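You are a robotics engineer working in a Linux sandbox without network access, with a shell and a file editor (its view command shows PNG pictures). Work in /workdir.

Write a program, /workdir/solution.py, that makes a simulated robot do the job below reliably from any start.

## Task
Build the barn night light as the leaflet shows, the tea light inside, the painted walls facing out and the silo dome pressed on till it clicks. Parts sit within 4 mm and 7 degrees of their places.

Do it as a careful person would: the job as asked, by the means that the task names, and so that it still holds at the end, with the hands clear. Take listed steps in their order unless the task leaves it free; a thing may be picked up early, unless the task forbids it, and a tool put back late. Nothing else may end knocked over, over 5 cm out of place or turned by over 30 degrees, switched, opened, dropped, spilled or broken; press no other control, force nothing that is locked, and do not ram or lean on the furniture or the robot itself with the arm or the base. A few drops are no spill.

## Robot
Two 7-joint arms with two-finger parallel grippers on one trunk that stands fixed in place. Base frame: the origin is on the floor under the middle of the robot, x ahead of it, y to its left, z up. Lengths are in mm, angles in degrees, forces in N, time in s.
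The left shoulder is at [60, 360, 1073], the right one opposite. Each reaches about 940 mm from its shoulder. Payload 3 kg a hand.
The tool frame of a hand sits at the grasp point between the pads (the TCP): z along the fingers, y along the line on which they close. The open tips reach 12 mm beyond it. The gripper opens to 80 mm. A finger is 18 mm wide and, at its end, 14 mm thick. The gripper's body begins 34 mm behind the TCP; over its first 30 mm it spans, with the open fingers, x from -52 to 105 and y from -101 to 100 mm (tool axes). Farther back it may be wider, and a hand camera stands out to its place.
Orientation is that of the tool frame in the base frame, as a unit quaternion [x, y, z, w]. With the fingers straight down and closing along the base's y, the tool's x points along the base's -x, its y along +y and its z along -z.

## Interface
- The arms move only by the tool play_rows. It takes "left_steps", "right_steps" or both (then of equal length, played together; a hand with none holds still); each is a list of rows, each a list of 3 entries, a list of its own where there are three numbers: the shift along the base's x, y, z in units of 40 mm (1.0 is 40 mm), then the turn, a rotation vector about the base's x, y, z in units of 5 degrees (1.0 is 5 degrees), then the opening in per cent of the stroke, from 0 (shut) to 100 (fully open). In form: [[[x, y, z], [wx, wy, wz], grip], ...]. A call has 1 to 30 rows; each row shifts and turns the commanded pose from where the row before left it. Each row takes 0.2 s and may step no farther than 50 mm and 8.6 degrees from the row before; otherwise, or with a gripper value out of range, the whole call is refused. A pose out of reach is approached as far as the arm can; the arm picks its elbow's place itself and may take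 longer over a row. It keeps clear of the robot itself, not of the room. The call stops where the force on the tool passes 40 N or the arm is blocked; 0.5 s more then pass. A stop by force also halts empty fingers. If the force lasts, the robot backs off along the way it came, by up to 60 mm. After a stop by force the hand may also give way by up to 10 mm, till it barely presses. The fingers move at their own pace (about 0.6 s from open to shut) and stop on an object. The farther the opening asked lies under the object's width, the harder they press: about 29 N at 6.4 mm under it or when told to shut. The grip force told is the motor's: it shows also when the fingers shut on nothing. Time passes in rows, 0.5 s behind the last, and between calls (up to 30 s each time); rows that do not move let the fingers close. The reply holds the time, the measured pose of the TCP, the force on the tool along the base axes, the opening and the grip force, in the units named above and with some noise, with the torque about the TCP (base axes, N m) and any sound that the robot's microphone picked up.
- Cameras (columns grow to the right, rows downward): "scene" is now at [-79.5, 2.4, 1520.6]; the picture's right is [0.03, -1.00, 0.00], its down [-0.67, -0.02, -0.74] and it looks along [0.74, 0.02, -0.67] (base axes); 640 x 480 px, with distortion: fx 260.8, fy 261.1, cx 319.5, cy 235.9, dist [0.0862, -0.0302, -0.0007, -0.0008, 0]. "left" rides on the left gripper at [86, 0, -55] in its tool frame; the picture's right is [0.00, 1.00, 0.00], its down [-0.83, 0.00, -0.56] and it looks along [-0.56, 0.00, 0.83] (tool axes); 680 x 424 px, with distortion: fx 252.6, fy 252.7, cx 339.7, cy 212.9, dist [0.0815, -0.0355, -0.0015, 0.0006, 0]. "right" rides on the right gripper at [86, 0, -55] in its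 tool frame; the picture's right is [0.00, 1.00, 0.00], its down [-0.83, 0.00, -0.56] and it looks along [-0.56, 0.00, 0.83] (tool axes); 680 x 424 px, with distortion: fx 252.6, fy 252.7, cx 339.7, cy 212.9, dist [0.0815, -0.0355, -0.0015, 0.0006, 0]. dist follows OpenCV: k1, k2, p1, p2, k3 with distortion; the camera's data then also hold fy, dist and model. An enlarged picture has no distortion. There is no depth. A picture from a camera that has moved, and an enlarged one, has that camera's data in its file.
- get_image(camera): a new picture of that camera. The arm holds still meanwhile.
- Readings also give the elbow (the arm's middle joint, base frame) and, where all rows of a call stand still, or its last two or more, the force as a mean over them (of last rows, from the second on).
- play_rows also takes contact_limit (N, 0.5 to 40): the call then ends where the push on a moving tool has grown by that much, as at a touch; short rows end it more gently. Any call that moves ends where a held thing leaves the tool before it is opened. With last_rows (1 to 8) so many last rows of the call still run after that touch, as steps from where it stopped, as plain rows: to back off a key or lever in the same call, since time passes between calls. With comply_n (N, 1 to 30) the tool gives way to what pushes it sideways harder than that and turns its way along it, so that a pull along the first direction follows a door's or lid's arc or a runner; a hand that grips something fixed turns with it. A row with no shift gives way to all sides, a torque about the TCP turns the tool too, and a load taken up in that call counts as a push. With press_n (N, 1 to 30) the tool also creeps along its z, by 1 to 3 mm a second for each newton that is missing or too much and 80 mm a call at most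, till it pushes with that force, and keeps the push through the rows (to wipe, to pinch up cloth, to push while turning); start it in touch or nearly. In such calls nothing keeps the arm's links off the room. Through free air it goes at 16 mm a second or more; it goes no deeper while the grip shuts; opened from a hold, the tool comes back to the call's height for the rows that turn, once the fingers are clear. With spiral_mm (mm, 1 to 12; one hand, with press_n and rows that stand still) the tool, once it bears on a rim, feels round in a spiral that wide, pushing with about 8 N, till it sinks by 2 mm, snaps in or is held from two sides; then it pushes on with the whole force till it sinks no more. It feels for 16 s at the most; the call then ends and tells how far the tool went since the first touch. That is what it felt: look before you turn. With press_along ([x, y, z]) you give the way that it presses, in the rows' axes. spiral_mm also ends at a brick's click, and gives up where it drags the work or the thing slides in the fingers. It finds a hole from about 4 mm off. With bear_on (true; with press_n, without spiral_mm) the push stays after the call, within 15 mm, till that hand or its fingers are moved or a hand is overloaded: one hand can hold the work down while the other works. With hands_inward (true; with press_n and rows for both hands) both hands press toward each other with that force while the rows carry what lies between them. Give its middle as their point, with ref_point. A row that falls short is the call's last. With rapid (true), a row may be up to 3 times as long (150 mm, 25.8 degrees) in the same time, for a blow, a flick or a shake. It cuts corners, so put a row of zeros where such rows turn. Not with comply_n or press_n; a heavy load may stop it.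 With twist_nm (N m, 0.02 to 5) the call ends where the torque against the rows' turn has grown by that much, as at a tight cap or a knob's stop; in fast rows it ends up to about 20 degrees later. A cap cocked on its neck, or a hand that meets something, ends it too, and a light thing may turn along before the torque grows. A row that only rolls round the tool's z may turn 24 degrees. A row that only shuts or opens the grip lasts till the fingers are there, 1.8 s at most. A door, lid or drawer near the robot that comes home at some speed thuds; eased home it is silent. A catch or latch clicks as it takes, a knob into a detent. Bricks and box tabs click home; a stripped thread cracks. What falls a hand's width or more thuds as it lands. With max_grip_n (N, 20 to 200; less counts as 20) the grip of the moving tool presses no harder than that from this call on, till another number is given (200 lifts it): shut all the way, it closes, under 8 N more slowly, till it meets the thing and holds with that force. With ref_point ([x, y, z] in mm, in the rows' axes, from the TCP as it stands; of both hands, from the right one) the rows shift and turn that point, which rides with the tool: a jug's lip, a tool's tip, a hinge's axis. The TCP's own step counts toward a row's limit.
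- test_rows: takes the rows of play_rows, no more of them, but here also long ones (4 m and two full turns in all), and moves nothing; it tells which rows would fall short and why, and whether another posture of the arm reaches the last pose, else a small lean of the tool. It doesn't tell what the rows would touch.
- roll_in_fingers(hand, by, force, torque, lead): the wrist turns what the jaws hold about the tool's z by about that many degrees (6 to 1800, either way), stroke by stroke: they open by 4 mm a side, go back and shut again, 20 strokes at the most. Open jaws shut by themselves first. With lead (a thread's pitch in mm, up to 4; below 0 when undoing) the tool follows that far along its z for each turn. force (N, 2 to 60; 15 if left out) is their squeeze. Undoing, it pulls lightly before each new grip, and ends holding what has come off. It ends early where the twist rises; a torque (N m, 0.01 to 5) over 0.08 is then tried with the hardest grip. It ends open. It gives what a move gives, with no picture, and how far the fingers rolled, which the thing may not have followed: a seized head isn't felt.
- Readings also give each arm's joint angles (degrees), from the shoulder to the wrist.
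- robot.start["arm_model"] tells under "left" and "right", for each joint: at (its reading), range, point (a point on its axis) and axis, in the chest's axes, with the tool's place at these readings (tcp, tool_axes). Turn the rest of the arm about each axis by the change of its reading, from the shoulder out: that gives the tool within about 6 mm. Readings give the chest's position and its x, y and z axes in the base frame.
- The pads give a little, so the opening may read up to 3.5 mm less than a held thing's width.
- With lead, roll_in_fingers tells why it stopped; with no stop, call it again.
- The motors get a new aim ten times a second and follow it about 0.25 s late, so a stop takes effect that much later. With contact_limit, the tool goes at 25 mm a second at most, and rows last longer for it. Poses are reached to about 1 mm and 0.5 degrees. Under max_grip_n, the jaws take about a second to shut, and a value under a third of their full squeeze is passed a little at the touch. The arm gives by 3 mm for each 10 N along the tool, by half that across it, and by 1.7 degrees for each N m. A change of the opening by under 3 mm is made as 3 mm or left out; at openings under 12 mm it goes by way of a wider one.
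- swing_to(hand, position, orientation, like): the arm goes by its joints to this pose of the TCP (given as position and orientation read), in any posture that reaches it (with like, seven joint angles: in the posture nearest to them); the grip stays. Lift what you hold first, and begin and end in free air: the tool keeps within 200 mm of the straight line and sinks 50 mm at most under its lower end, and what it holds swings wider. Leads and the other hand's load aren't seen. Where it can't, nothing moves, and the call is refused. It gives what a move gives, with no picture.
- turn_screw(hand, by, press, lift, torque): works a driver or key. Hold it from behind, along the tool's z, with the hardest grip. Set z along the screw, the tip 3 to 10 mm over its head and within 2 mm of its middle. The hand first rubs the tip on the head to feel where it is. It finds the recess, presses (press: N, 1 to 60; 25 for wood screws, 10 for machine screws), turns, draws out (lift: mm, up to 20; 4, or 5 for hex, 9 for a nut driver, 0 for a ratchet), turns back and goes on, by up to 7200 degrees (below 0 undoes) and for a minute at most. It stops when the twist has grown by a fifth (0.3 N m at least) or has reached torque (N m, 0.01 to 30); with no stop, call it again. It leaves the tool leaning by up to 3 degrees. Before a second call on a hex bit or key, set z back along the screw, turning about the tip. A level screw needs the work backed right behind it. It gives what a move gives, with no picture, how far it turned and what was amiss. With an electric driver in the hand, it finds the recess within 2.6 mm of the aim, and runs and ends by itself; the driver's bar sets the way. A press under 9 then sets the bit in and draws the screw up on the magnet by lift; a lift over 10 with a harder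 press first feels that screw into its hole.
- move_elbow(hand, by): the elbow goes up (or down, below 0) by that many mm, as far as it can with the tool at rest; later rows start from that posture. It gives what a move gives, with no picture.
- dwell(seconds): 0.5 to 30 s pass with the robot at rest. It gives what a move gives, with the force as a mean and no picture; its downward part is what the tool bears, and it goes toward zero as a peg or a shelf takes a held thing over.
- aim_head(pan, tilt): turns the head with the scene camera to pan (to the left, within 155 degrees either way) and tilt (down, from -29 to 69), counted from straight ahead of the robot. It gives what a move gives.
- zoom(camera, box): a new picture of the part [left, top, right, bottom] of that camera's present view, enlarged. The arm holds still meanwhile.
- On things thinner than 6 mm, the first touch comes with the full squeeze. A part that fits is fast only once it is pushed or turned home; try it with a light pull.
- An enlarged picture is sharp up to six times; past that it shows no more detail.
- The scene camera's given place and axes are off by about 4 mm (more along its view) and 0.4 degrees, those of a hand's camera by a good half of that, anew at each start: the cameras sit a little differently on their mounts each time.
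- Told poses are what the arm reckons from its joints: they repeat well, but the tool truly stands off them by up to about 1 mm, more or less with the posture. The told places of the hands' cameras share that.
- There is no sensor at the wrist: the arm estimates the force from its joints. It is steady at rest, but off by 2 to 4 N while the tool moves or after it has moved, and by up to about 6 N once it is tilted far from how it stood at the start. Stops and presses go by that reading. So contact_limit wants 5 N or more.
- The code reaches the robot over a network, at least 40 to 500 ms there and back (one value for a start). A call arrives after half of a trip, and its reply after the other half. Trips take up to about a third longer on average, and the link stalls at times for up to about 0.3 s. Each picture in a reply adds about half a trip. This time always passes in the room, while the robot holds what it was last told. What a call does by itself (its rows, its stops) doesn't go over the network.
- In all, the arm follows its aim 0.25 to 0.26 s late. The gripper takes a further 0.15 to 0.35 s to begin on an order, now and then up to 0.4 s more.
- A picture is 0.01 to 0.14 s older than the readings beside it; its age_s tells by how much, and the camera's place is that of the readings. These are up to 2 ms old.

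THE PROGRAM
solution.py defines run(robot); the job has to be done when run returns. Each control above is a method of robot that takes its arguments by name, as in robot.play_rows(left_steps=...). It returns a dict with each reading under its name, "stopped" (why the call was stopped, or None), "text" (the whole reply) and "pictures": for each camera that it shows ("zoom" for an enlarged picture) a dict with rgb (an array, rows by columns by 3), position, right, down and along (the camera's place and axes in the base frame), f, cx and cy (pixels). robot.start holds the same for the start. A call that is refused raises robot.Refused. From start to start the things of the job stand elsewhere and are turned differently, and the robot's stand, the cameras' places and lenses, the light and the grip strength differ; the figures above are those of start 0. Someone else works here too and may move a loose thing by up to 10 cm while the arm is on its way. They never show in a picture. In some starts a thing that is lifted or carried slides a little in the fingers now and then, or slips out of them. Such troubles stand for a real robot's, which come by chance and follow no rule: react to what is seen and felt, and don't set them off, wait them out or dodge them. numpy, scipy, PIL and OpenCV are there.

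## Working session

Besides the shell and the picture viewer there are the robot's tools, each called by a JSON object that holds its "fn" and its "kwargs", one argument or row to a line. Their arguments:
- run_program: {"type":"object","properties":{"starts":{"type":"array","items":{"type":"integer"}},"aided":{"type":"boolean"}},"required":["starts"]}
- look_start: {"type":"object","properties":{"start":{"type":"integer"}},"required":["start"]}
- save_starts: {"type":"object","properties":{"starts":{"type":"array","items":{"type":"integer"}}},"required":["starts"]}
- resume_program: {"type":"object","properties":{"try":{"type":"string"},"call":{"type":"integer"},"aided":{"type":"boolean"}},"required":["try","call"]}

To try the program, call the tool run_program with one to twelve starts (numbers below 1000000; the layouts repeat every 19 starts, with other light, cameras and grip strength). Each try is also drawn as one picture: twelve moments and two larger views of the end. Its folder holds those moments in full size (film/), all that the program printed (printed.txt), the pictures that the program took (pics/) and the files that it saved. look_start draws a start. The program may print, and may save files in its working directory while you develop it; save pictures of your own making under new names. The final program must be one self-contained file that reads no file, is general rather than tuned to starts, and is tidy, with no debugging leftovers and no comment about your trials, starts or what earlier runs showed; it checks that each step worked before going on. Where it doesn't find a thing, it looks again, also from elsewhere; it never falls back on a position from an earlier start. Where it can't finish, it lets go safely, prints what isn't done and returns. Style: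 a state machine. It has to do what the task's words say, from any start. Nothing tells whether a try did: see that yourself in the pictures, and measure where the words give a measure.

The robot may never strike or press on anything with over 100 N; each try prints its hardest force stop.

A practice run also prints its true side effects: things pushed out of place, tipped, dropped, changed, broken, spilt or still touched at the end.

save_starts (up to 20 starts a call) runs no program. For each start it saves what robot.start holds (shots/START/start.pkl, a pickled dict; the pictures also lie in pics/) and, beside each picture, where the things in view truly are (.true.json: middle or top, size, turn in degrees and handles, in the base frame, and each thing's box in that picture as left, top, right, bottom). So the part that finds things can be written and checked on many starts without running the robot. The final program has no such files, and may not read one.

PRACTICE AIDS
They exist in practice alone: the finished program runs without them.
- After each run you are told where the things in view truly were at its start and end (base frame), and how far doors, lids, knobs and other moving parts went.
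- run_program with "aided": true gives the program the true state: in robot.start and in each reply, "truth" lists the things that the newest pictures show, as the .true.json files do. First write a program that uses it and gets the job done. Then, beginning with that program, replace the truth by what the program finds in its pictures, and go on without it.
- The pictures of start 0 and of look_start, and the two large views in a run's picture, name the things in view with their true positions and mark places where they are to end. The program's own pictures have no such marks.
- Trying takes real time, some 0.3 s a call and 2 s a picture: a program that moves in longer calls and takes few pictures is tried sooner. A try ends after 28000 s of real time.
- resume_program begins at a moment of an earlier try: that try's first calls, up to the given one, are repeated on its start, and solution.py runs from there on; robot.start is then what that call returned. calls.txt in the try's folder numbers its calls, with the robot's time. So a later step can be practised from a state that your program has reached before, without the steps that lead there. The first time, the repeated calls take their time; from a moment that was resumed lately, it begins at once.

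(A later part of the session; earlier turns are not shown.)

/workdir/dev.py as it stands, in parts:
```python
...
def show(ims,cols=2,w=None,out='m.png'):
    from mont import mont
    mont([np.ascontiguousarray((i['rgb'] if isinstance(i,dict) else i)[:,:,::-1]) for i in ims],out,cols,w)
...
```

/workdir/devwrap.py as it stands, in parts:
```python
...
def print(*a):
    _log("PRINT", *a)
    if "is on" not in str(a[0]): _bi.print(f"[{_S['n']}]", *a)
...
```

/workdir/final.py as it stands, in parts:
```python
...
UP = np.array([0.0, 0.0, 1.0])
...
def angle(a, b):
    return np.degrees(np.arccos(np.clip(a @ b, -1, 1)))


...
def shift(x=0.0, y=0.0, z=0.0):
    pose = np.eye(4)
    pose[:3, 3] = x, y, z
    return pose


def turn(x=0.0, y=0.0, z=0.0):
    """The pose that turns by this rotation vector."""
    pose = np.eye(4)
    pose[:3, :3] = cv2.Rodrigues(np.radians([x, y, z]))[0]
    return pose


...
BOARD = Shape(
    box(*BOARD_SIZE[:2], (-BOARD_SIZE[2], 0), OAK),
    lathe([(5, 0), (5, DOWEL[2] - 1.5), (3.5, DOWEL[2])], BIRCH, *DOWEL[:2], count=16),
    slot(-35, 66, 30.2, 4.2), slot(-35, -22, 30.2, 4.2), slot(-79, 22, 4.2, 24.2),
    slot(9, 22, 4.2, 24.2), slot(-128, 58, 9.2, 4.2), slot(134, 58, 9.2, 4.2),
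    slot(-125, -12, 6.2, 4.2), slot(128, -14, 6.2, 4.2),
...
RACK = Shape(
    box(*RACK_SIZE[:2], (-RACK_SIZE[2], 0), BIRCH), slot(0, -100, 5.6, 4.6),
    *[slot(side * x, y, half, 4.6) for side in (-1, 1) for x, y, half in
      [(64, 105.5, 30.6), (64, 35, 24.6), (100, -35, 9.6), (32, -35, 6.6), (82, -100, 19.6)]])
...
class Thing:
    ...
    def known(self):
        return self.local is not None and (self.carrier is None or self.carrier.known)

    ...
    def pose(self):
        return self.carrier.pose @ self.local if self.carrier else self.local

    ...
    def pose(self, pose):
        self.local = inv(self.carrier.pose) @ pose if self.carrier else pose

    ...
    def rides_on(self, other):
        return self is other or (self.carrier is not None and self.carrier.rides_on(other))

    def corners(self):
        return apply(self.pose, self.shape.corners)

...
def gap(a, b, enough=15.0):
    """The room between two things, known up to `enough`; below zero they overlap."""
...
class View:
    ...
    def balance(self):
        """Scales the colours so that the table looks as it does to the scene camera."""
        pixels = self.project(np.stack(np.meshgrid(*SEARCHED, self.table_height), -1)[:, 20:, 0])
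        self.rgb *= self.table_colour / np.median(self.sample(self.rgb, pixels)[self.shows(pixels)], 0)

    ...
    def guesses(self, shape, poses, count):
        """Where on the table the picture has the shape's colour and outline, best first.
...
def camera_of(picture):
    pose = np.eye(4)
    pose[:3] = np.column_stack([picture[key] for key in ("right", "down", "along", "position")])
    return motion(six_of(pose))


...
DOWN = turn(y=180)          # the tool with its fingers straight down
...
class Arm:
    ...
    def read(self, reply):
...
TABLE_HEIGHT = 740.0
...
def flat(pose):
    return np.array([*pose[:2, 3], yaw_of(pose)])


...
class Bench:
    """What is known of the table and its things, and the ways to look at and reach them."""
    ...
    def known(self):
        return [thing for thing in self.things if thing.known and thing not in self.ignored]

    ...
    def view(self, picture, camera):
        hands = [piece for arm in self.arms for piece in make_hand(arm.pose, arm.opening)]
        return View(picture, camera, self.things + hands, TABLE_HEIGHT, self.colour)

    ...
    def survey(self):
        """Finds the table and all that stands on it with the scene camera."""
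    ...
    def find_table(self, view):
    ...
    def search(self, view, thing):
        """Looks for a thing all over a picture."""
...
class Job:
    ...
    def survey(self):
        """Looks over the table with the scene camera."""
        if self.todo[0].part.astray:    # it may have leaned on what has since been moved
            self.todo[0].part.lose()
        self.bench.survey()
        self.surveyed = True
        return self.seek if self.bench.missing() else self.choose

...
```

```bash
cd /workdir && ls runs/039_start144 runs/039_start144/pics | head -30; ls runs/039_start144/pics | wc -l; head -20 runs/039_start144/calls.txt | cut -c1-160; cat src/2_vision.py
```

```text
runs/039_start144:
calls.txt
film
film.png
pics
printed.txt
solution.py

runs/039_start144/pics:
000_left.json
000_left.png
000_right.json
000_right.png
000_scene.json
000_scene.png
004_zoom.json
004_zoom.png
008_zoom.json
008_zoom.png
010_zoom.json
010_zoom.png
014_zoom.json
014_zoom.png
020_zoom.json
020_zoom.png
023_zoom.json
023_zoom.png
025_zoom.json
025_zoom.png
029_zoom.json
226
1 1.5 s swing_to
2 3.7 s swing_to
3 5.0 s aim_head
4 5.1 s zoom
5 15.2 s play_rows
6 15.4 s zoom
7 19.9 s play_rows
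8 20.1 s zoom
9 21.2 s move_elbow
10 24.9 s play_rows
11 25.0 s zoom
12 27.6 s move_elbow
13 34.3 s play_rows
14 35.2 s play_rows
15 35.3 s zoom
16 39.9 s play_rows
17 40.0 s zoom
18 43.8 s play_rows
19 43.9 s zoom
20 51.8 s play_rows
# --------------------------------------------------------------------- seeing

OPPONENT = np.array([[0.12, 0.12, 0.12], [0.7, 0.0, -0.7], [-0.4, 0.8, -0.4]], np.float32).T


def tones_of(rgb):
    """Brightness and two hues, on a scale whose steps don't depend on the camera's gains.

    Brightness counts less, since it goes with the shadows.
    """
    return 100 * np.log(rgb + 15) @ OPPONENT


SEARCHED = np.arange(520, 1040, 4.0), np.arange(-660, 700, 4.0)     # x and y of the table in reach


@dataclass
class Match:
    """How well a model lies on a picture."""
    share: float = 0.0      # of the edge points in view, those found where the model has them
    count: int = 0
    least: float = 0.0      # the share among the edges that run the way that fits worst

    def good(self, share=0.55):
        return self.share >= share and self.count >= 12


class View:
    """An undistorted picture, with the things that may show in it."""

    def __init__(self, picture, camera, things, table_height, table_colour):
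        self.rgb = picture["rgb"].astype(np.float32)
        self.size = np.array(self.rgb.shape[1::-1])
        self.focal, self.centre = picture["f"], np.array([picture["cx"], picture["cy"]])
        self.camera, self.eye = camera, camera[:3, 3]
        self.things, self.table_height, self.table_colour = things, table_height, table_colour

    def project(self, points):
        local = (points - self.eye) @ self.camera[:3, :3]
        return self.centre + self.focal * local[..., :2] / np.maximum(local[..., 2:], 1.0)

    def rays(self, pixels):
        local = np.concatenate([(pixels - self.centre) / self.focal, np.ones_like(pixels[..., :1])], -1)
        return unit(local @ self.camera[:3, :3].T)

    def shows(self, pixels):
        return ((pixels > 4) & (pixels < self.size - 5)).all(-1)

    @staticmethod
    def sample(image, pixels):
        return cv2.remap(image, pixels.astype(np.float32), None, cv2.INTER_LINEAR,
                         borderMode=cv2.BORDER_REPLICATE)

    def render(self, pixels):
        """The distance and the colour that the models give at these pixels."""
        rays = self.rays(pixels)
        depth = (self.eye[2] - self.table_height + 3) / np.maximum(-rays[:, 2], 1e-3)
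        colour = np.tile(self.table_colour, (len(rays), 1))
        for thing in self.things:
            if not thing.known:
                continue
            to_middle, pose = thing.middle() - self.eye, thing.pose
            near = np.flatnonzero(to_middle @ to_middle - (rays @ to_middle) ** 2 < thing.shape.radius ** 2)
            if len(near):
                reach, coat, normal = thing.shape.cast(apply(inv(pose), self.eye), rays[near] @ pose[:3, :3])
                hit = reach < depth[near]
                depth[near[hit]] = reach[hit]
                colour[near[hit]] = coat[hit] * (0.62 + 0.38 * np.maximum(normal[hit] @ pose[2, :3], -0.3))[:, None]
        return depth, colour

    def edges(self, things, faint=False):
        """The clean, unhidden edges of the things: points, normals in the picture, colour steps.

        With `faint`, edges between like colours count too; their step is unknown and given as zero.
        """
        points, tangents = np.hstack([thing.edges_from(self.eye) for thing in things])
        pixels = self.project(points)
        keep = np.flatnonzero(self.shows(pixels))
        keep = keep[::len(keep) // 1200 + 1]
        keep = keep[self.render(pixels[keep])[0] > norm(points[keep] - self.eye) - 0.7]
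        points, pixels = points[keep], pixels[keep]
        normals = unit(self.project(points + 0.1 * tangents[keep]) - pixels)[:, ::-1] * (-1, 1)
        beside = pixels + np.array([-2, -0.5, 0.5, 2])[:, None, None] * normals
        tones = tones_of(self.render(beside.reshape(-1, 2))[1]).reshape(4, -1, 3)
        steps = tones[2] - tones[1]
        blur = norm(tones[1] - tones[0]) + norm(tones[3] - tones[2])
        clean = (norm(steps) > 12) & (blur < 0.4 * norm(steps))
        unknown = faint & (norm(steps * (1, 4, 4)) < 24) & (blur < 6)
        steps[unknown], clean[unknown] = 0, True
        return points[clean], normals[clean], steps[clean]

    def offsets(self, points, normals, steps, reach):
        """How far along its normal (px) each edge lies in the picture; nan where it doesn't show."""
        limit = np.clip(reach * self.focal / norm(points - self.eye), 2.5, 60)
        along = np.arange(-np.ceil(limit.max()) - 3, np.ceil(limit.max()) + 3.1, 0.5)
        line = self.project(points)[:, None] + along[:, None] * normals[:, None]
        aside = normals[:, None, ::-1] * (-1, 1)
        colours = sum(self.sample(self.rgb, line + k * aside) for k in (-1, 0, 1)) / 3
        response = norm(gaussian_filter1d(colours, 1.4, axis=1, order=1) @ OPPONENT * (2, 1, 1))
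        change = 6 * gaussian_filter1d(tones_of(colours), 2.0, axis=1, order=1)
        expected = norm(steps)[:, None]
        likeness = np.where(expected, (unit(change) * unit(steps)[:, None]).sum(2), 1)
        sharpness = (response - 1.2 * gaussian_filter1d(response, 6, axis=1)) / 1.2
        strength = np.where(expected, likeness * norm(change) / (expected + 1e-9), sharpness)
        peak = ((response == maximum_filter(response, (1, 3))) & (likeness > 0.35)
                & (strength > 0.15) & (response > 0.6) & (abs(along) <= limit[:, None]))
        merit = peak * likeness * np.minimum(strength, 0.8) * (1 - 0.6 * (along / limit[:, None]) ** 2)
        row, best = np.arange(len(points)), merit.argmax(1).clip(1, len(along) - 2)
        before, at, after = (response[row, best + k] for k in (-1, 0, 1))
        fine = 0.25 * (before - after) / np.minimum(before - 2 * at + after, -1e-6)
        return np.where(peak[row, best], along[best] + fine, np.nan)

    def gauge(self, things, reach, nudges, faint):
        """One row for each edge point of the things.

        It holds the normal (2), the offset, the pixels to a mm, the lens's
        possible error, and how far each of the small motions would move it.
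        """
        points, normals, steps = self.edges(things, faint)
        if len(points) < 4:
            return np.zeros((0, 5 + len(nudges)))
        pixels = self.project(points)
        return np.column_stack([
            normals, self.offsets(points, normals, steps, reach), self.focal / norm(points - self.eye),
            0.005 * self.focal * (norm(pixels - self.centre) / self.focal) ** 3,
            *[((self.project(apply(nudge, points)) - pixels) * normals).sum(1) for nudge in nudges]])

    def strange_edges(self):
        """For each of eight directions, a map of the picture's edges that no known thing accounts for."""
        down, right = np.gradient(cv2.GaussianBlur(tones_of(self.rgb), (0, 0), 1.2), axis=(0, 1))
        steepest = np.hypot(norm(down), norm(right)) + 1e-6
        grain = cv2.medianBlur(np.uint8(100 * np.minimum(steepest, 1.2)), 17) / 100
        known = np.zeros(steepest.shape, np.uint8)
        for thing in self.things:
            if thing.known and thing.shape in (BOARD, RACK):
                pixels = self.project(apply(thing.pose, thing.shape.points))
                known[tuple(pixels[self.shows(pixels)].round().astype(int).T[::-1])] = 1
            elif thing.known and thing.shape is not PALM and (thing.middle() - self.eye) @ self.camera[:3, 2] > 60:
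                cv2.fillConvexPoly(known, self.outline(thing.corners()), 1)
        strength = np.clip(2 * (steepest - 2.2 * grain - 0.2), 0, 1) * (1 - cv2.dilate(known, np.ones((7, 7))))
        return np.array([strength * (norm(np.cos(a) * right + np.sin(a) * down) / steepest) ** 8
                         for a in np.arange(8) * np.pi / 8], np.float32)

    def votes(self, maps, thing, shifts):
        """How well the thing's edges lie along those in the maps, for each of these shifts of it."""
        points, tangents = thing.edges_from(self.eye)
        some = np.linspace(0, len(points) - 1, 70).astype(int)
        pixels = self.project(points[some])
        along = self.project(points[some] + tangents[some]) - pixels
        way = np.round(np.arctan2(along[:, 0], -along[:, 1]) * 8 / np.pi).astype(int) % 8
        moved = self.project(thing.middle() + shifts) - self.project(thing.middle())
        column, row = np.clip((pixels + moved[:, None] + 0.5).astype(int), 0, self.size - 1).T
        return norm(along) @ maps[way[:, None], row, column] / norm(along).sum()

    def balance(self):
        """Scales the colours so that the table looks as it does to the scene camera."""
        pixels = self.project(np.stack(np.meshgrid(*SEARCHED, self.table_height), -1)[:, 20:, 0])
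        self.rgb *= self.table_colour / np.median(self.sample(self.rgb, pixels)[self.shows(pixels)], 0)

    def likeness(self, colour):
        """A map of how much each pixel looks like this colour, in light or in shade."""
        smooth = cv2.GaussianBlur(self.rgb, (0, 0), 1.0)
        ratio = np.log((smooth + 10) / (np.float32(colour) + 10))
        light = ratio.mean(2)
        off_hue = norm(ratio - light[..., None]) / (0.16 + 0.3 * np.log(colour).std())
        off_light = np.maximum(abs(light + 0.25) - 0.45, 0) / 0.15
        return np.exp(-0.5 * (off_hue ** 2 + off_light ** 2)).astype(np.float32)

    def on_level(self, pixels, height):
        rays = self.rays(pixels)
        return self.eye + rays * ((height - self.eye[2]) / np.minimum(rays[..., 2:], -1e-3))

    def outline(self, points):
        return cv2.convexHull(self.project(points).round().astype(np.int32))[:, 0]

    def guesses(self, shape, poses, count):
        """Where on the table the picture has the shape's colour and outline, best first.

        `poses` are the ways in which it may stand, each at x = y = 0.
        """
        alike = self.likeness(shape.colours[0])
        alike *= alike > self.likeness(self.table_colour)
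        for thing in self.things:
            if thing.known and thing.carrier is None and thing.shape is not PALM:
                cv2.fillConvexPoly(alike, self.outline((thing.corners() + thing.middle() / 4) * 0.8), 0)
        places = np.stack(np.meshgrid(*SEARCHED, apply(poses[0], shape.middle)[2]), -1)[:, :, 0]
        pixels = self.project(places)
        filled, around = (cv2.GaussianBlur(self.sample(alike, pixels) * self.shows(pixels), (0, 0), shape.radius / k)
                          for k in (12, 5))
        filled -= 0.8 * around
        seeds = np.argwhere((filled == maximum_filter(filled, 7)) & (filled > 0.05))
        found = []
        for seed in sorted(seeds, key=lambda s: -filled[tuple(s)])[:2 * count]:
            for pose in poses:
                pose = shift(*places[tuple(seed)][:2]) @ pose
                outline = self.outline(apply(pose, shape.corners))
                rim = int(np.ptp(outline, axis=0).max() / 12) + 2
                corner, size = outline.min(0) - rim, np.ptp(outline, axis=0) + 2 * rim + 1
                if (size > 1.5 * self.size).any():
                    continue
                body = cv2.fillConvexPoly(np.zeros(size[::-1], np.float32), outline - corner, 1)
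                around = cv2.dilate(body, np.ones((2 * rim + 1,) * 2)) - body
                patch = cv2.warpAffine(alike, np.c_[np.eye(2), size // 2 - corner], 2 * size)
                scores = cv2.matchTemplate(patch, body / body.sum() - around / around.sum(), cv2.TM_CCORR)
                _, score, _, best = cv2.minMaxLoc(scores)
                middle = apply(pose, shape.middle)
                moved = self.on_level(self.project(middle[None]) + best - size // 2, middle[2])[0]
                found.append((score, shift(*(moved - middle)) @ pose))
        return [pose for _, pose in best_first(found)[:count]]


def best_first(trials):
    """Sorts tuples that begin with a score."""
    return sorted(trials, key=lambda trial: -trial[0])


def fit(views, thing, spread, reach, about=None):
    """Moves the thing till its edges lie on those in the pictures.

    `spread` is the doubt about each of the three shifts and turns, in the
    frame `about` (by default the thing's own); `reach` is how far to search.
    """
    about = thing.pose if about is None else about
    start, spread, six = inv(about) @ thing.pose, np.array(spread, float), np.zeros(6)
    group = [t for t in views[0].things if t.rides_on(thing)]
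    reaches = [reach * 0.6 ** k for k in range(8) if reach * 0.6 ** k > 1.3]
    for reach in reaches[:1] + reaches + [1.0]:
        nudges = [about @ motion(six + 0.01 * d) @ inv(about @ motion(six)) for d in np.diag(spread)]
        rows = np.vstack([view.gauge(group, reach, nudges, thing.astray) for view in views])
        found = rows[np.isfinite(rows[:, 2])]
        if len(found) < 8:
            return Match(0.0, len(rows))
        (offsets, scale, lens_error), slopes = found[:, 2:5].T, found[:, 5:] / 0.01
        drift, change = six / np.maximum(spread, 1e-9), np.zeros(6)
        for width in (1.0, 0.6, 0.4, 0.25, 0.2):
            noise = np.maximum(width * reach * scale, 0.45 + lens_error / 2)
            weight = 0.15 / (noise ** 2 + (offsets - slopes @ change) ** 2) * min(reach, 3) ** 2
            change = np.linalg.solve((slopes.T * weight) @ slopes + np.eye(6), (slopes.T * weight) @ offsets - drift)
        six += change * spread
        thing.pose = about @ motion(six) @ start
    leeway = np.maximum((0.5 if len(views) == 1 else 0.9) * scale, 0.9) + lens_error
    close, normals = found[abs(offsets - slopes @ change) < leeway, :2], rows[:, :2]
    shares = np.linalg.eigvals(np.linalg.solve(normals.T @ normals + np.eye(2), close.T @ close))
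    return Match(len(close) / len(rows), len(rows), shares.real.min())


def refine(views, thing, spread, reach, share=0.4):
    """Fits the thing if it shows, and tells whether it does."""
    before = thing.local
    found = fit(views, thing, spread, reach).good(share)
    thing.local = thing.local if found else before
    return found


def best_fit(views, thing, poses, rounds=0):
    """Fits the thing freely from each of the poses and keeps the best. Of equals, the nearest to the first wins.

    Each further round starts from all about the most promising fit that has not had its round yet.
    """
    others = np.array([other.middle() for other in views[0].things if other.known and not other.rides_on(thing)])
    fits, centres, starts = [], [], poses
    while True:
        for thing.pose in starts:
            match = fit(views, thing, (4, 4, 5, 10, 10, 8), 6, shift(*thing.middle()))
            score = (match.share - 0.35) * match.count * (1 - norm(six_of(inv(poses[0]) @ thing.pose)[3:]) / 1800)
            sunk = thing.corners()[:, 2].min() < views[0].table_height - 5
            if match.count > 4 * thing.shape.radius and norm(others - thing.middle()).min() > 7 and not sunk:
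                fits.append((score, match, thing.pose))
        fits = best_first(fits)
        fresh = [pose for _, _, pose in fits if all(norm(six_of(inv(pose) @ centre)) > 6 for centre in centres)]
        if not fresh or len(centres) == rounds or (fits[0][1].good(0.75) and fresh[0] is not fits[0][2]):
            break
        centres.append(fresh[0])
        starts = lookalikes(thing.shape, fresh[0])
    good = [pose for _, match, pose in fits if match.good(0.6)]
    thing.pose = (good or poses)[0]
    return bool(good)


def tumbles(views, thing, site, on_table):
    """Poses near the site in which a thing that has fallen would account for strange edges."""
    maps = [view.strange_edges() for view in views]
    places = site + np.stack(np.meshgrid(*[np.arange(-180, 181, 2.0)] * 2, 0), -1)[:, :, 0]
    strange, seen = np.zeros((2, *places.shape[:2]))
    for view, edges in zip(views, maps):
        pixels = view.project(places)
        shown = view.shows(pixels) & (on_table(view.on_level(pixels, view.table_height)) > 4)
        strange += shown * view.sample(cv2.blur(edges.max(0), (3, 3)), pixels)
        seen += shown
    strange = cv2.GaussianBlur(strange / (seen + 0.5), (0, 0), thing.shape.radius / 4)
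    seeds = np.argwhere((strange == maximum_filter(strange, 15)) & (strange > 0.01))
    seeds = sorted(seeds, key=lambda seed: -strange[tuple(seed)])
    stride = 1.5 + thing.shape.radius / 25
    shifts = stride * grid(range(-11, 12), range(-11, 12), [0])
    blur = round(stride * views[0].focal / norm(views[0].eye - site)) | 1
    maps = [np.array([cv2.blur(cv2.dilate(m, np.ones((blur, blur))), (blur, blur)) for m in edges]) for edges in maps]
    for edges in maps:
        edges[:, [0, -1]] = edges[:, :, [0, -1]] = 0    # the rim stands for all that lies outside the picture
    firsts, others = [], []
    for seed in [site] + [places[tuple(seed)] for seed in seeds[:5]]:
        slabs = [t.shape.distance(apply(inv(t.pose), seed[None]) * (1, 1, 0) - UP * 9) for t in views[0].things[:2]]
        levels, found = [0] * int(min(slabs) > -8) + [19] * int(min(slabs) < 25), []
        for stance in stances(thing.shape):
            trials = []
            for level, yaw in itertools.product(levels, range(0, 360, 12)):
                thing.local = shift(*seed[:2], views[0].table_height + level) @ turn(z=yaw) @ stance
                votes = sum(view.votes(edges, thing, shifts) for view, edges in zip(views, maps))
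                trials.append((votes.max(), yaw, shift(*shifts[votes.argmax()]) @ thing.local))
            trials = best_first(trials)
            found += trials[:1] + [trial for trial in trials if abs(wrap(trial[1] - trials[0][1])) > 50][:1]
        firsts += best_first(found)[:3]
        others += best_first(found)[3:]
    thing.local = None
    return [pose for _, _, pose in firsts + best_first(others)[:20]]


def stances(shape):
    """The ways in which a shape may come to rest, each with its middle over the origin."""
    if shape in RINGS:
        tips = [turn(x=tip) for tip in (0, 30, 60, 90)]
    elif shape in ROUND:
        tips = [turn(x=tip) for tip in (0, 30, 90, 135, 180)]
    elif shape in (CUPOLA, ROOF):
        tips = [turn(), turn(x=85), turn(y=85), turn(x=180), turn(y=130)]
    else:
        tips = ([turn(x=tip) for tip in (0, 30, -30, 52, -52, 74, -74, 90, -90, 112, -112, 138, -138, 180)]
                + [turn(y=tip) for tip in (40, -40, 80, -80, 130, -130)]
                + [turn(y=roll) @ turn(x=tip) for roll in (35, -35) for tip in (90, -90)])
    tips = [tip @ shift(*-shape.middle) for tip in tips]
    return [shift(z=-apply(tip, shape.corners)[:, 2].min()) @ tip for tip in tips]


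def lookalikes(shape, pose):
    """Other poses in which the shape would fill much the same room."""
    flips = [turn(*by * axis) for by in (180,) * (shape not in RINGS) + (-16, 16) for axis in np.eye(3)]
    flips += [turn(z=90), turn(z=-90)] * (shape is CUPOLA)
    return [pose @ shift(*shape.middle) @ flip @ shift(*-shape.middle) for flip in flips]


def camera_of(picture):
    pose = np.eye(4)
    pose[:3] = np.column_stack([picture[key] for key in ("right", "down", "along", "position")])
    return motion(six_of(pose))
```

View /workdir/runs/039_start144/film.png

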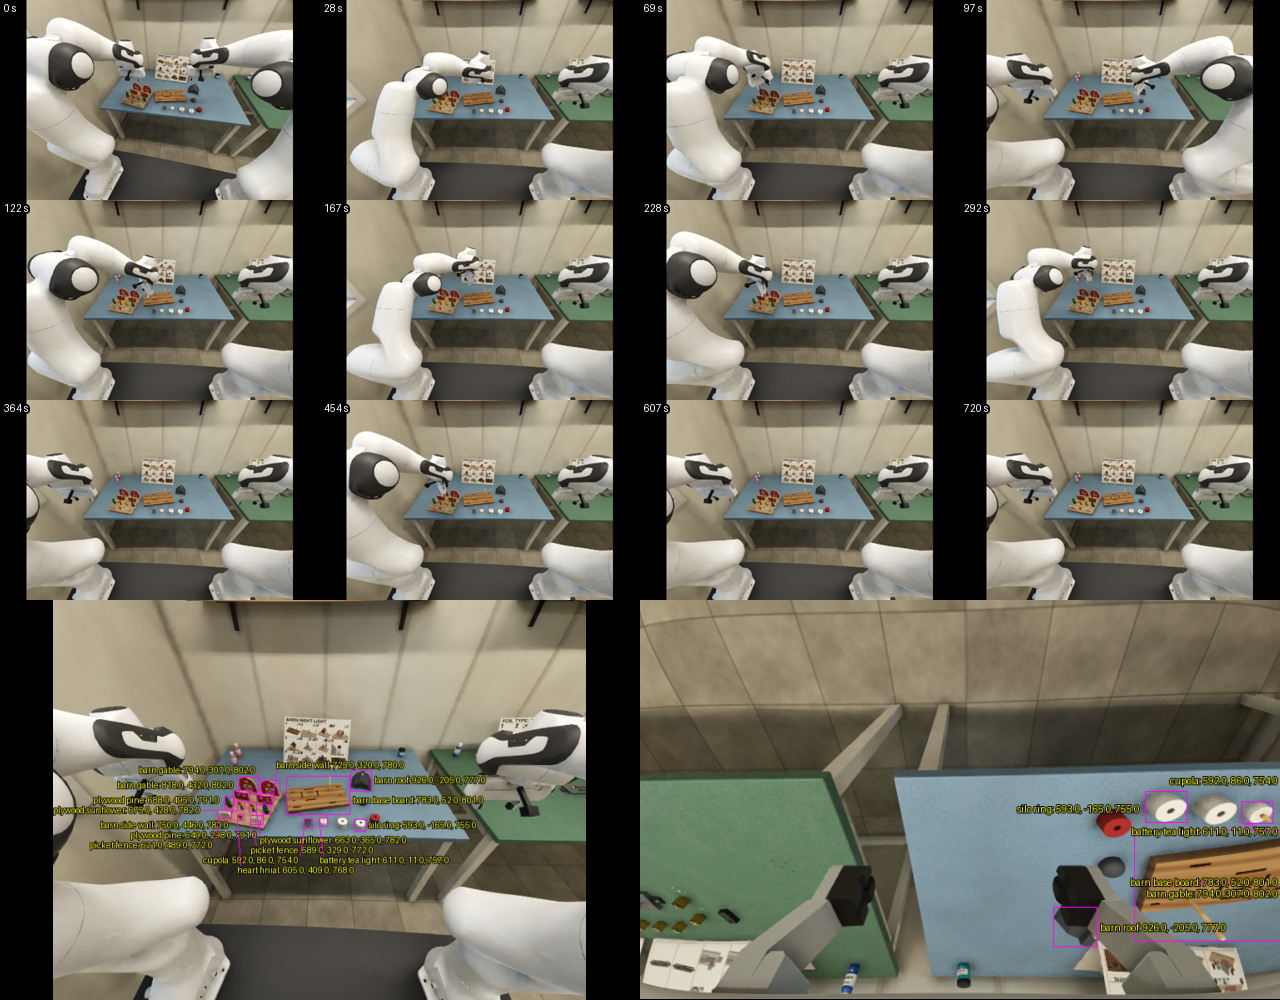

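```bash
cd /workdir && export OMP_NUM_THREADS=1 && sed -n 160,214p src/4_bench.py; cat runs/039_start144/pics/004_zoom.json; cat ev2.py | head -60
```

```text
    # Looking.

    def view(self, picture, camera):
        hands = [piece for arm in self.arms for piece in make_hand(arm.pose, arm.opening)]
        return View(picture, camera, self.things + hands, TABLE_HEIGHT, self.colour)

    def look(self, arm, points=None):
        """A picture from the hand, enlarged on the points if there are any."""
        low, high = np.zeros(2), PICTURE
        if points is not None:
            local = apply(inv(arm.pose @ arm.mount), points)
            pixels = PICTURE / 2 + 260 * local[:, :2] / np.maximum(local[:, 2:], 1)
            size = PICTURE * np.clip(((np.ptp(pixels, axis=0) + 50) / PICTURE).max(), 0.3, 1)
            low = np.clip((pixels.min(0) + pixels.max(0) - size) / 2, 0, PICTURE - size)
            high = low + size
        picture = self.robot.zoom(camera=arm.side, box=[int(v) for v in (*low, *high)])["pictures"]["zoom"]
        arm.palm.pose = camera_of(picture) @ inv(arm.told_mount)
        return self.view(picture, arm.pose @ arm.mount)

    @staticmethod
    def aimed(arm, target, bearing, height):
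        """The pose with this bearing and height from which the camera looks at the target, or near it."""
        camera = shift(z=height) @ bearing @ arm.mount
        seen = camera[:3, 3] + camera[:3, 2] * (target[2] - camera[2, 3]) / camera[2, 2]
        pose = shift(*(target - seen)[:2], height) @ bearing
        while arm.posture(pose)[0] < 30:
            pose[:2, 3] += 5 * unit(arm.shoulder[:2] - pose[:2, 3])
        return pose

    def viewpoints(self, arm, thing):
        """Poses of the hand for looking at the thing, those that show most of it first."""
        def merit(pose):
            blank = {"rgb": np.zeros((*PICTURE[::-1], 3)), "f": 500, "cx": PICTURE[0] / 2, "cy": PICTURE[1] / 2}
            view = View(blank, pose @ arm.mount, self.things, TABLE_HEIGHT, self.colour)
            contrast = np.minimum(norm(view.edges([thing])[2]) - 30, 40).clip(0).sum()
            return contrast / (150 + abs(arm.posture(pose)[2] - arm.posture(arm.pose)[2]))

        poses = [self.aimed(arm, thing.middle(), turn(z=side) @ DOWN, self.top() + 45) for side in range(-150, 180, 30)]
        return sorted((pose for pose in poses if arm.strain(pose) < 1), key=merit, reverse=True)

    def survey(self):
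        """Finds the table and all that stands on it with the scene camera."""
        self.rest()
        self.robot.aim_head(pan=2, tilt=42)
        picture = self.robot.zoom(camera="scene", box=[160, 120, 480, 360])["pictures"]["zoom"]
        view = self.overview = self.view(picture, self.scene_error @ camera_of(picture))
        if self.front_edge is None:
            self.find_table(view)
        for thing in self.known():
            if not (thing.carrier or thing.astray or self.settle(view, thing, 6, 0)):
                thing.lose()
        for thing in self.missing():
            if not thing.astray:
                self.search(view, thing)

{"position": [-75.6, 3.1, 1517.0], "right": [0.0346, -0.9994, 0.0], "down": [-0.6692, -0.0232, -0.7427], "along": [0.7423, 0.0257, -0.6696], "f": 518.6, "cx": 318.5, "cy": 231.7, "age_s": 0.09}from ev import *
R=records(sys.argv[1:]);R=[a for i,a in enumerate(R) if a[2]['thing']>1 or i%4==0]
with mp.Pool(2) as P: res=P.map(one,R,8)
G=collections.defaultdict(list)
for x in res: G[x[0]].append(x)
m=np.array([np.mean([x[1] for x in L]) for L in G.values()]);ng=np.array([x[3] for x in res]);e=np.array([x[4] for x in res if x[0][1]!='scene']);e=e[np.isfinite(e[:,0])]
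print('pos %.3f low'%m.mean(),[(' '.join(list(G)[i]),round(float(m[i]),2)) for i in np.argsort(m)[:4]],'neg %.3f %.2f %.2f'%(ng.mean(),np.percentile(ng,97),ng.max()),'xy %.3f'%np.sqrt((e[:,:2]**2).sum(1).mean()))
```

View /workdir/runs/039_start144/pics/004_zoom.png

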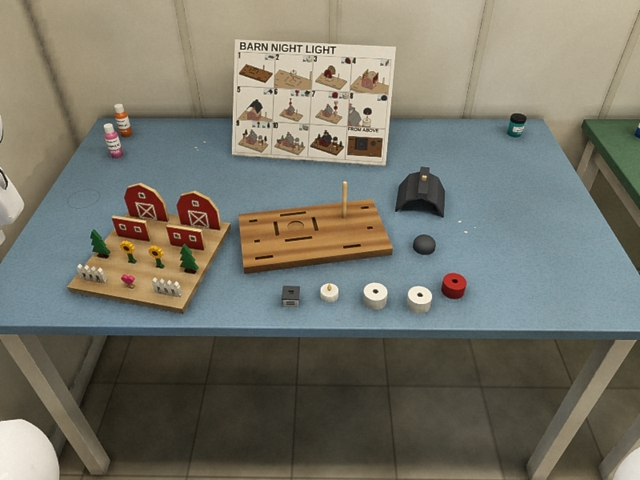

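```bash
cd /workdir && export OMP_NUM_THREADS=1 && cat > sv.py <<'E'
# replay the first survey of a run:  python sv.py DIR
import sys,json,glob,pickle
exec(compile(open('/workdir/final.py').read(),'final.py','exec'))
np.set_printoptions(suppress=True,precision=2,linewidth=200)
ST=pickle.load(open('shots/0/start.pkl','rb'))
def load(f):
    p=json.load(open(f[:-3]+'json'));p['rgb']=cv2.imread(f)[:,:,::-1].copy();return p
class R:
    start=ST
    Refused=Exception
    def __init__(s,p): s.p=p
    def aim_head(s,**k): pass
    def zoom(s,**k): return {'pictures':{'zoom':s.p}}
def bench_for(f):
    b=Bench(R(load(f)));b.rest=lambda **k:None
    for a in b.arms: a.palm.pose=shift(300,a.sign*800,1100)@DOWN
    return b
if __name__=='__main__':
    f=sorted(glob.glob(sys.argv[1]+'/pics/*_zoom.png'))[0] if not sys.argv[1].endswith('png') else sys.argv[1]
    fit0=fit
    def fit(views,thing,*a,**k):
        b0=flat(thing.pose);m=fit0(views,thing,*a,**k)
        if thing.shape in (BOARD,RACK): print(thing.name,b0,'->',flat(thing.pose),'%.2f/%d'%(m.share,m.count),[(o.name,round(gap(thing,o),1)) for o in b.known() if not o.rides_on(thing) and gap(thing,o)<0])
        return m
    b=bench_for(f);b.survey()
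    for t in b.things:
        if t.carrier is None: print(t.name,flat(t.pose) if t.known else None)
    print(b.colour,b.front_edge)
E
python sv.py runs/039_start144; grep -n "def gap" -A14 src/1_kit.py
```

```text
board [764.01  40.22 -84.  ] -> [768.42  45.02 -77.52] 0.49/720 []
board [773.98  38.48 -78.  ] -> [768.44  44.99 -77.51] 0.49/720 []
board [767.29  40.36 -72.  ] -> [768.42  45.03 -77.51] 0.49/720 []
board [754.17  41.95 -90.  ] -> [768.4   45.05 -77.52] 0.48/720 []
board [757.48  39.96 -66.  ] -> [768.41  45.04 -77.51] 0.49/720 []
board [747.8   39.57 -96.  ] -> [768.23  46.03 -77.56] 0.49/720 []
rack [702.37 378.93 -96.  ] -> [ 691.09  377.68 -101.26] 0.48/555 []
rack [ 702.23  383.17 -102.  ] -> [ 691.11  377.72 -101.27] 0.48/555 []
rack [690.25 379.88 -90.  ] -> [ 691.1   377.68 -101.25] 0.48/555 []
rack [ 702.45  376.81 -108.  ] -> [ 691.09  377.68 -101.27] 0.48/555 []
rack [687.43 374.87 -84.  ] -> [680.07 380.5  -91.28] 0.16/559 []
rack [ 696.51  373.07 -114.  ] -> [ 691.09  377.83 -101.38] 0.47/550 []
board None
rack None
tea light [599.74   6.23 -90.  ]
roof [ 901.27 -205.14 -100.39]
cupola [581.27  79.58 -89.45]
lower white ring [ 582.15 -166.15  -90.  ]
red ring [ 619.44 -237.86  -90.  ]
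upper white ring [588.12 -82.28 -90.  ]
dome [ 743.9 -195.8  -90. ]
[118.34 139.69 146.88] [ -0.02 518.81]
317:def gap(a, b, enough=15.0):
318-    """The room between two things, known up to `enough`; below zero they overlap."""
319-    room = enough
320-    if norm(a.middle() - b.middle()) < a.shape.radius + b.shape.radius + enough:
321-        for one, other in (a, b), (b, a):
322-            points = apply(inv(other.pose) @ one.pose, one.shape.points)
323-            near = (abs(points - other.shape.middle) < other.shape.half_size + enough).all(1)
324-            if near.any():
325-                room = min(room, other.shape.distance(points[near]))
326-    return room
327-
328-
```

```bash
cd /workdir && sed -n 296,346p src/4_bench.py; ls shots | sort -n | tr '\n' ' '; grep -h "fit#.* board" keep/034_start1*/log.txt | head -5; nproc; free -g | head -2
```

```text
    def search(self, view, thing):
        """Looks for a thing all over a picture."""
        yaws = {BOARD: range(-150, -29, 6), RACK: range(-138, -41, 6), ROOF: range(-180, 0, 10),
                CUPOLA: range(-120, -30, 30)}.get(thing.shape, [-90])
        stances = [shift(z=TABLE_HEIGHT - thing.shape.corners[:, 2].min()) @ turn(z=yaw) for yaw in yaws]
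        thing.carrier = thing.local = best = None
        best_share = 0.62
        for thing.local in view.guesses(thing.shape, stances, 6):
            match = fit([view], thing, (10, 10, 0, 0, 0, 15 * (len(yaws) > 1)), 12)
            if match.share > best_share and match.count > 50 and all(
                    gap(thing, other) > -3 for other in self.known() if not other.rides_on(thing)):
                best, best_share = thing.pose, match.share
        thing.local = best

    def calibrate_hand(self, arm):
        """Finds how the hand's camera sits on its mount, from views of the board from all sides."""
        self.rest(but=arm)
        views = []
        for side in (-110, -55, 0, 55) if arm is self.left else (110, 55, 0, -55):
            target = apply(self.board.pose, (-50 * arm.sign, -30, 0))
            self.travel(arm, self.aimed(arm, target, turn(z=side) @ turn(y=18) @ DOWN, target[2] + 180), 80)
            view = self.look(arm)
            if any(refine([view], self.board, (doubt, doubt, 4, 0.7, 0.7, 3), 2 * doubt, 0.6) for doubt in (8, 18)):
                views.append((arm.pose, inv(view.camera) @ self.board.pose))
        if len(views) < 3:
            raise Trouble(f"the {arm.side} camera does not find the board")

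        def mount_and_board(x):
            return arm.told_mount @ motion(x[:6]), shift(*x[6:9]) @ turn(z=x[9])

        def errors(x):
            mount, board = mount_and_board(x)
            seen = [six_of(inv(board) @ tool @ mount @ shown) / (0.4, 0.4, 0.4, 0.1, 0.1, 0.06)
                    for tool, shown in views]
            level = (x[8] - TABLE_HEIGHT - BOARD_SIZE[2]) / 0.5
            return np.r_[np.ravel(seen), x[:6] / (2.5, 2.5, 2.5, 0.3, 0.3, 0.3), level]

        start = np.r_[np.zeros(6), self.board.pose[:3, 3], yaw_of(self.board.pose)]
        arm.mount, self.board.pose = mount_and_board(least_squares(errors, start, loss="soft_l1", f_scale=2).x)

    def calibrate_scene(self):
        """Shifts the scene camera so that it sees the board where the hands have found it."""
        measured = self.board.pose
        if not any(refine([self.overview], self.board, (reach, reach, 10, 0, 0, 2), reach, 0.6) for reach in (14, 36)):
            raise Trouble("the board has moved")
        self.scene_error = measured @ inv(self.board.pose)
        self.board.pose, self.front_edge, self.calibrated = measured, None, True

    # Choosing grasps.

0 1 2 3 4 5 6 7 8 9 10 11 12 13 14 15 16 17 18 [4 6]   fit#0 board 0.98/725/0.95 [ 0.05  1.91  0.    0.    0.   -5.23] @ [767.45 -33.36 762.  ] -89.2 true-err [3.45 0.64 0.  ] -0.2 tilt 0
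[4 6]   fit#1 board 0.98/725/0.95 [-4.67 -8.49  0.    0.    0.    0.78] @ [767.45 -33.36 762.  ] -89.2 true-err [3.45 0.64 0.  ] -0.2 tilt 0
[4 6]   fit#2 board 0.98/725/0.95 [-0.67  5.25  0.    0.    0.    6.77] @ [767.45 -33.36 762.  ] -89.2 true-err [ 3.45  0.64 -0.  ] -0.2 tilt 0
[4 6]   fit#3 board 0.98/725/0.95 [-1.88  8.46  0.    0.    0.   12.77] @ [767.44 -33.36 762.  ] -89.2 true-err [3.44 0.64 0.  ] -0.2 tilt 0
[4 6]   fit#4 board 0.98/725/0.95 [  0.99   5.2    0.     0.     0.   -11.23] @ [767.45 -33.36 762.  ] -89.2 true-err [ 3.45  0.64 -0.  ] -0.2 tilt 0
2
               total        used        free      shared  buff/cache   available
Mem:               3           0           3           0           0           3
```

```bash
cd /workdir && export OMP_NUM_THREADS=1 && cat > sv2.py <<'E'
from sv import *
import re,os
from multiprocessing import Pool
def firsts():
    out={}
    for d in sorted(glob.glob('runs/0*_start*'))+sorted(glob.glob('keep/0*_start*')):
        s=int(d.split('start')[1]);f=d+'/pics/004_zoom.png'
        if s not in out and os.path.exists(f) and os.path.exists(f[:-3]+'json'):
            p=json.load(open(f[:-3]+'json'))
            if p['position'][2]>1400 and 480<p['f']<560: out[s]=f
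    return out
def one(a):
    s,f=a;b=bench_for(f);p=load(f);v=b.view(p,camera_of(p));b.find_table(v);r=[s]
    for t in b.board,b.rack:
        yaws={BOARD: range(-150, -29, 6), RACK: range(-138, -41, 6)}[t.shape]
        st=[shift(z=TABLE_HEIGHT - t.shape.corners[:, 2].min()) @ turn(z=yaw) for yaw in yaws];best=(0,None)
        for t.local in v.guesses(t.shape,st,2):
            m=fit([v],t,(10,10,0,0,0,15),12)
            if m.share>best[0]: best=(m.share,t.pose)
        t.local=best[1];m=fit([v],t,(12,12,12,0.5,0.5,1),3)
        r+=[best[0],m.share,t.pose[2,3]-best[1][2,3],angle(t.pose[:3,2],UP)];t.local=best[1]
    return r
if __name__=='__main__':
    with Pool(2) as P: A=np.array(P.map(one,list(firsts().items())))
    print(len(A));print(A[np.argsort(np.minimum(A[:,1],A[:,5]))][:14]);print(A.mean(0),A.std(0),A.min(0),A.max(0),sep='\n')
E
timeout 560 python sv2.py
```

```text
24
[[ 83.     0.25   0.31  -7.37   0.65   0.86   0.92  -6.79   0.2 ]
 [144.     0.49   0.98 -17.95   0.61   0.48   0.81 -21.2    0.5 ]
 [  6.     0.91   0.98   8.75   0.59   0.69   0.9   11.25   0.64]
 [ 66.     0.86   0.97  -8.     0.56   0.75   0.94 -11.27   0.34]
 [ 22.     0.86   0.97  -7.27   0.31   0.85   0.88  -5.38   0.33]
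 [ 58.     0.97   0.98  -3.04   0.19   0.86   0.9   -3.28   0.12]
 [ 75.     0.98   0.98   5.44   0.31   0.88   0.9    5.58   0.3 ]
 [ 61.     0.89   0.97  -3.82   0.4    0.88   0.95  -5.95   0.35]
 [130.     0.96   0.96  -3.24   0.32   0.89   0.91  -5.8    0.24]
 [ 60.     0.98   0.98   6.16   0.07   0.89   0.89   5.03   0.1 ]
 [ 90.     0.98   0.98  -2.22   0.19   0.89   0.93  -3.72   0.11]
 [137.     0.9    0.97  -5.17   0.21   0.9    0.93  -5.7    0.17]
 [ 25.     0.98   0.99   2.45   0.13   0.9    0.9    2.     0.2 ]
 [136.     0.97   0.97  -3.05   0.08   0.9    0.91  -3.15   0.04]]
[72.62  0.9   0.94 -2.34  0.3   0.87  0.91 -2.66  0.24]
[45.35  0.17  0.13  5.4   0.19  0.1   0.03  6.15  0.16]
[  6.     0.25   0.31 -17.95   0.07   0.48   0.81 -21.2    0.02]
[144.     0.99   0.99   8.75   0.69   0.96   0.96  11.25   0.64]
```

```bash
cd /workdir && export OMP_NUM_THREADS=1 && ls runs | wc -l; ls runs/039_start143/pics | head -9 | tr '\n' ' '; ls runs/025_*/pics 2>/dev/null | head -12 | tr '\n' ' '; ls keep/028_start54/pics | head -3; python - <<'E'
s=open('sv2.py').read()
s=s.replace("""        s=int(d.split('start')[1]);f=d+'/pics/004_zoom.png'
""","""        s=int(d.split('start')[1]);f=(sorted(glob.glob(d+'/pics/00[0-9]_zoom.png'))+['x.png'])[0]
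""").replace("st,2)","st,6)")
open('sv2.py','w').write(s)
E
timeout 570 python sv2.py
```

```text
191
000_left.json 000_left.png 000_right.json 000_right.png 000_scene.json 000_scene.png 004_zoom.json 004_zoom.png 007_zoom.json 005_zoom.png
008_zoom.png
010_zoom.png
78
[[144.     0.49   0.98 -17.95   0.61   0.48   0.81 -21.2    0.5 ]
 [  6.     0.91   0.98   8.75   0.59   0.69   0.9   11.25   0.64]
 [ 66.     0.86   0.97  -8.     0.56   0.76   0.94 -11.27   0.34]
 [ 53.     0.95   0.97  -6.12   0.44   0.82   0.91 -10.96   0.41]
 [120.     0.82   0.97  -8.22   0.49   0.84   0.94  -7.15   0.37]
 [ 31.     0.82   0.98  -7.6    0.32   0.85   0.93  -6.72   0.28]
 [ 80.     0.83   0.97  -7.49   0.34   0.83   0.95  -8.24   0.27]
 [ 20.     0.98   0.98  -1.91   0.33   0.84   0.87  -4.64   0.24]
 [ 22.     0.86   0.97  -7.27   0.31   0.85   0.88  -5.38   0.33]
 [ 97.     0.94   0.97  -5.27   0.2    0.86   0.94  -6.74   0.18]
 [ 83.     0.94   0.96  -7.4    0.2    0.86   0.92  -6.79   0.2 ]
 [ 58.     0.97   0.98  -3.04   0.19   0.86   0.9   -3.28   0.12]
 [109.     0.96   0.98  -5.51   0.48   0.87   0.93  -4.29   0.47]
 [  7.     0.92   0.96  -5.04   0.26   0.88   0.93  -4.29   0.21]]
[72.13  0.95  0.97 -0.93  0.29  0.89  0.92 -1.62  0.27]
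[43.31  0.06  0.01  4.51  0.14  0.06  0.02  4.72  0.14]
[  0.     0.49   0.93 -17.95   0.06   0.48   0.81 -21.2    0.02]
[144.     0.99   0.99   8.75   0.69   0.96   0.96  11.25   0.64]
```

```bash
cd /workdir && export OMP_NUM_THREADS=1 && cat > sv3.py <<'E'
from sv import *
from dev import show
fs=sorted(glob.glob('runs/039_start144/pics/*_zoom.png'))
b=bench_for(fs[0]);p=load(fs[0]);b.find_table(b.view(p,camera_of(p)));ims=[]
fit0=fit
def fit(views,thing,*a,**k):
    m=fit0(views,thing,*a,**k);L.append((round(m.share,2),m.count,np.round(flat(thing.pose)).astype(int).tolist(),round(thing.pose[2,3])));return m
for f in fs[1:40]:
    p=load(f)
    if p['position'][2]>1400: break
    v=b.view(p,camera_of(p));v.balance();out=[]
    for t in b.rack,b.board:
        L=[];b.search(v,t);out+=[t.known,max(L,default=None)];t.local=None
    print(f[-12:-9],np.round(p['position']),round(p['f']),*out)
    ims.append(cv2.resize(p['rgb'],(340,212)))
show(ims[:16],4)
E
timeout 570 python sv3.py; grep -n "def show" -A10 dev.py
```

```text
008 [ 620.  -96. 1060.] 239 False None True None
010 [ 638.  109. 1061.] 239 False None True None
014 [ 796.   80. 1060.] 239 False None True None
020 [ 685.  -34. 1061.] 239 False None True None
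023 [ 703.  166. 1061.] 239 False None True None
025 [ 856.  140. 1060.] 239 False None True None
029 [ 619.  -95. 1061.] 239 False None True None
032 [ 637.  109. 1061.] 239 False None True None
034 [ 796.   80. 1060.] 239 False None True None
038 [ 623.  291. 1061.] 239 False None False None
041 [ 641.  495. 1061.] 239 True None False None
043 [ 800.  467. 1060.] 239 False None True None
049 [ 540.   -4. 1063.] 239 False None True None
053 [ 558. -209. 1062.] 239 False None True None
057 [ 716. -181. 1062.] 239 False None True None
062 [ 539.    4. 1061.] 239 False None True None
066 [ 558.  209. 1060.] 239 False None True None
070 [ 716.  180. 1061.] 239 False None True None
075 [ 700.  -11. 1062.] 239 False None True None
078 [ 723. -213. 1062.] 239 False None True None
081 [ 873. -188. 1062.] 239 False None True None
087 [ 700.   12. 1060.] 239 False None True None
090 [ 724.  213. 1061.] 239 False None True None
093 [ 872.  188. 1061.] 239 False None True None
098 [ 624.  291. 1061.] 239 False None False None
100 [ 642.  496. 1060.] 239 True None False None
102 [ 800.  468. 1061.] 239 False None True None
108 [ 540. -203. 1062.] 239 False None False None
110 [ 557. -410. 1062.] 239 False None False None
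112 [ 716. -381. 1062.] 239 False None True None
118 [ 539.  205. 1061.] 239 False None True None
121 [ 558.  409. 1060.] 239 True None True None
123 [ 716.  381. 1060.] 239 False None True None
128 [ 623.  294. 1061.] 239 False None False None
130 [ 642.  497. 1061.] 239 True None False None
132 [ 800.  469. 1060.] 239 False None True None
138 [ 719. -203. 1062.] 239 False None False None
140 [ 736. -409. 1062.] 239 False None False None
142 [ 897. -380. 1062.] 239 False None False None
25:def show(ims,cols=2,w=None,out='m.png'):
26-    from mont import mont
27-    mont([np.ascontiguousarray((i['rgb'] if isinstance(i,dict) else i)[:,:,::-1]) for i in ims],out,cols,w)
28-def rect(p,O,U,V,ur,vr,s=5,grid=10):
29-    us=np.arange(ur[0],ur[1],1/s);vs=np.arange(vr[1],vr[0],-1/s)
30-    P=np.array(O,float)+us[None,:,None]*np.array(U,float)+vs[:,None,None]*np.array(V,float)
31-    m=proj(p,P).astype(np.float32)
32-    im=cv2.remap(p['rgb'],m[...,0],m[...,1],cv2.INTER_CUBIC)
33-    if grid:
34-        o=im.copy()
35-        for u in np.arange(np.ceil(ur[0]/grid)*grid,ur[1],grid):
```

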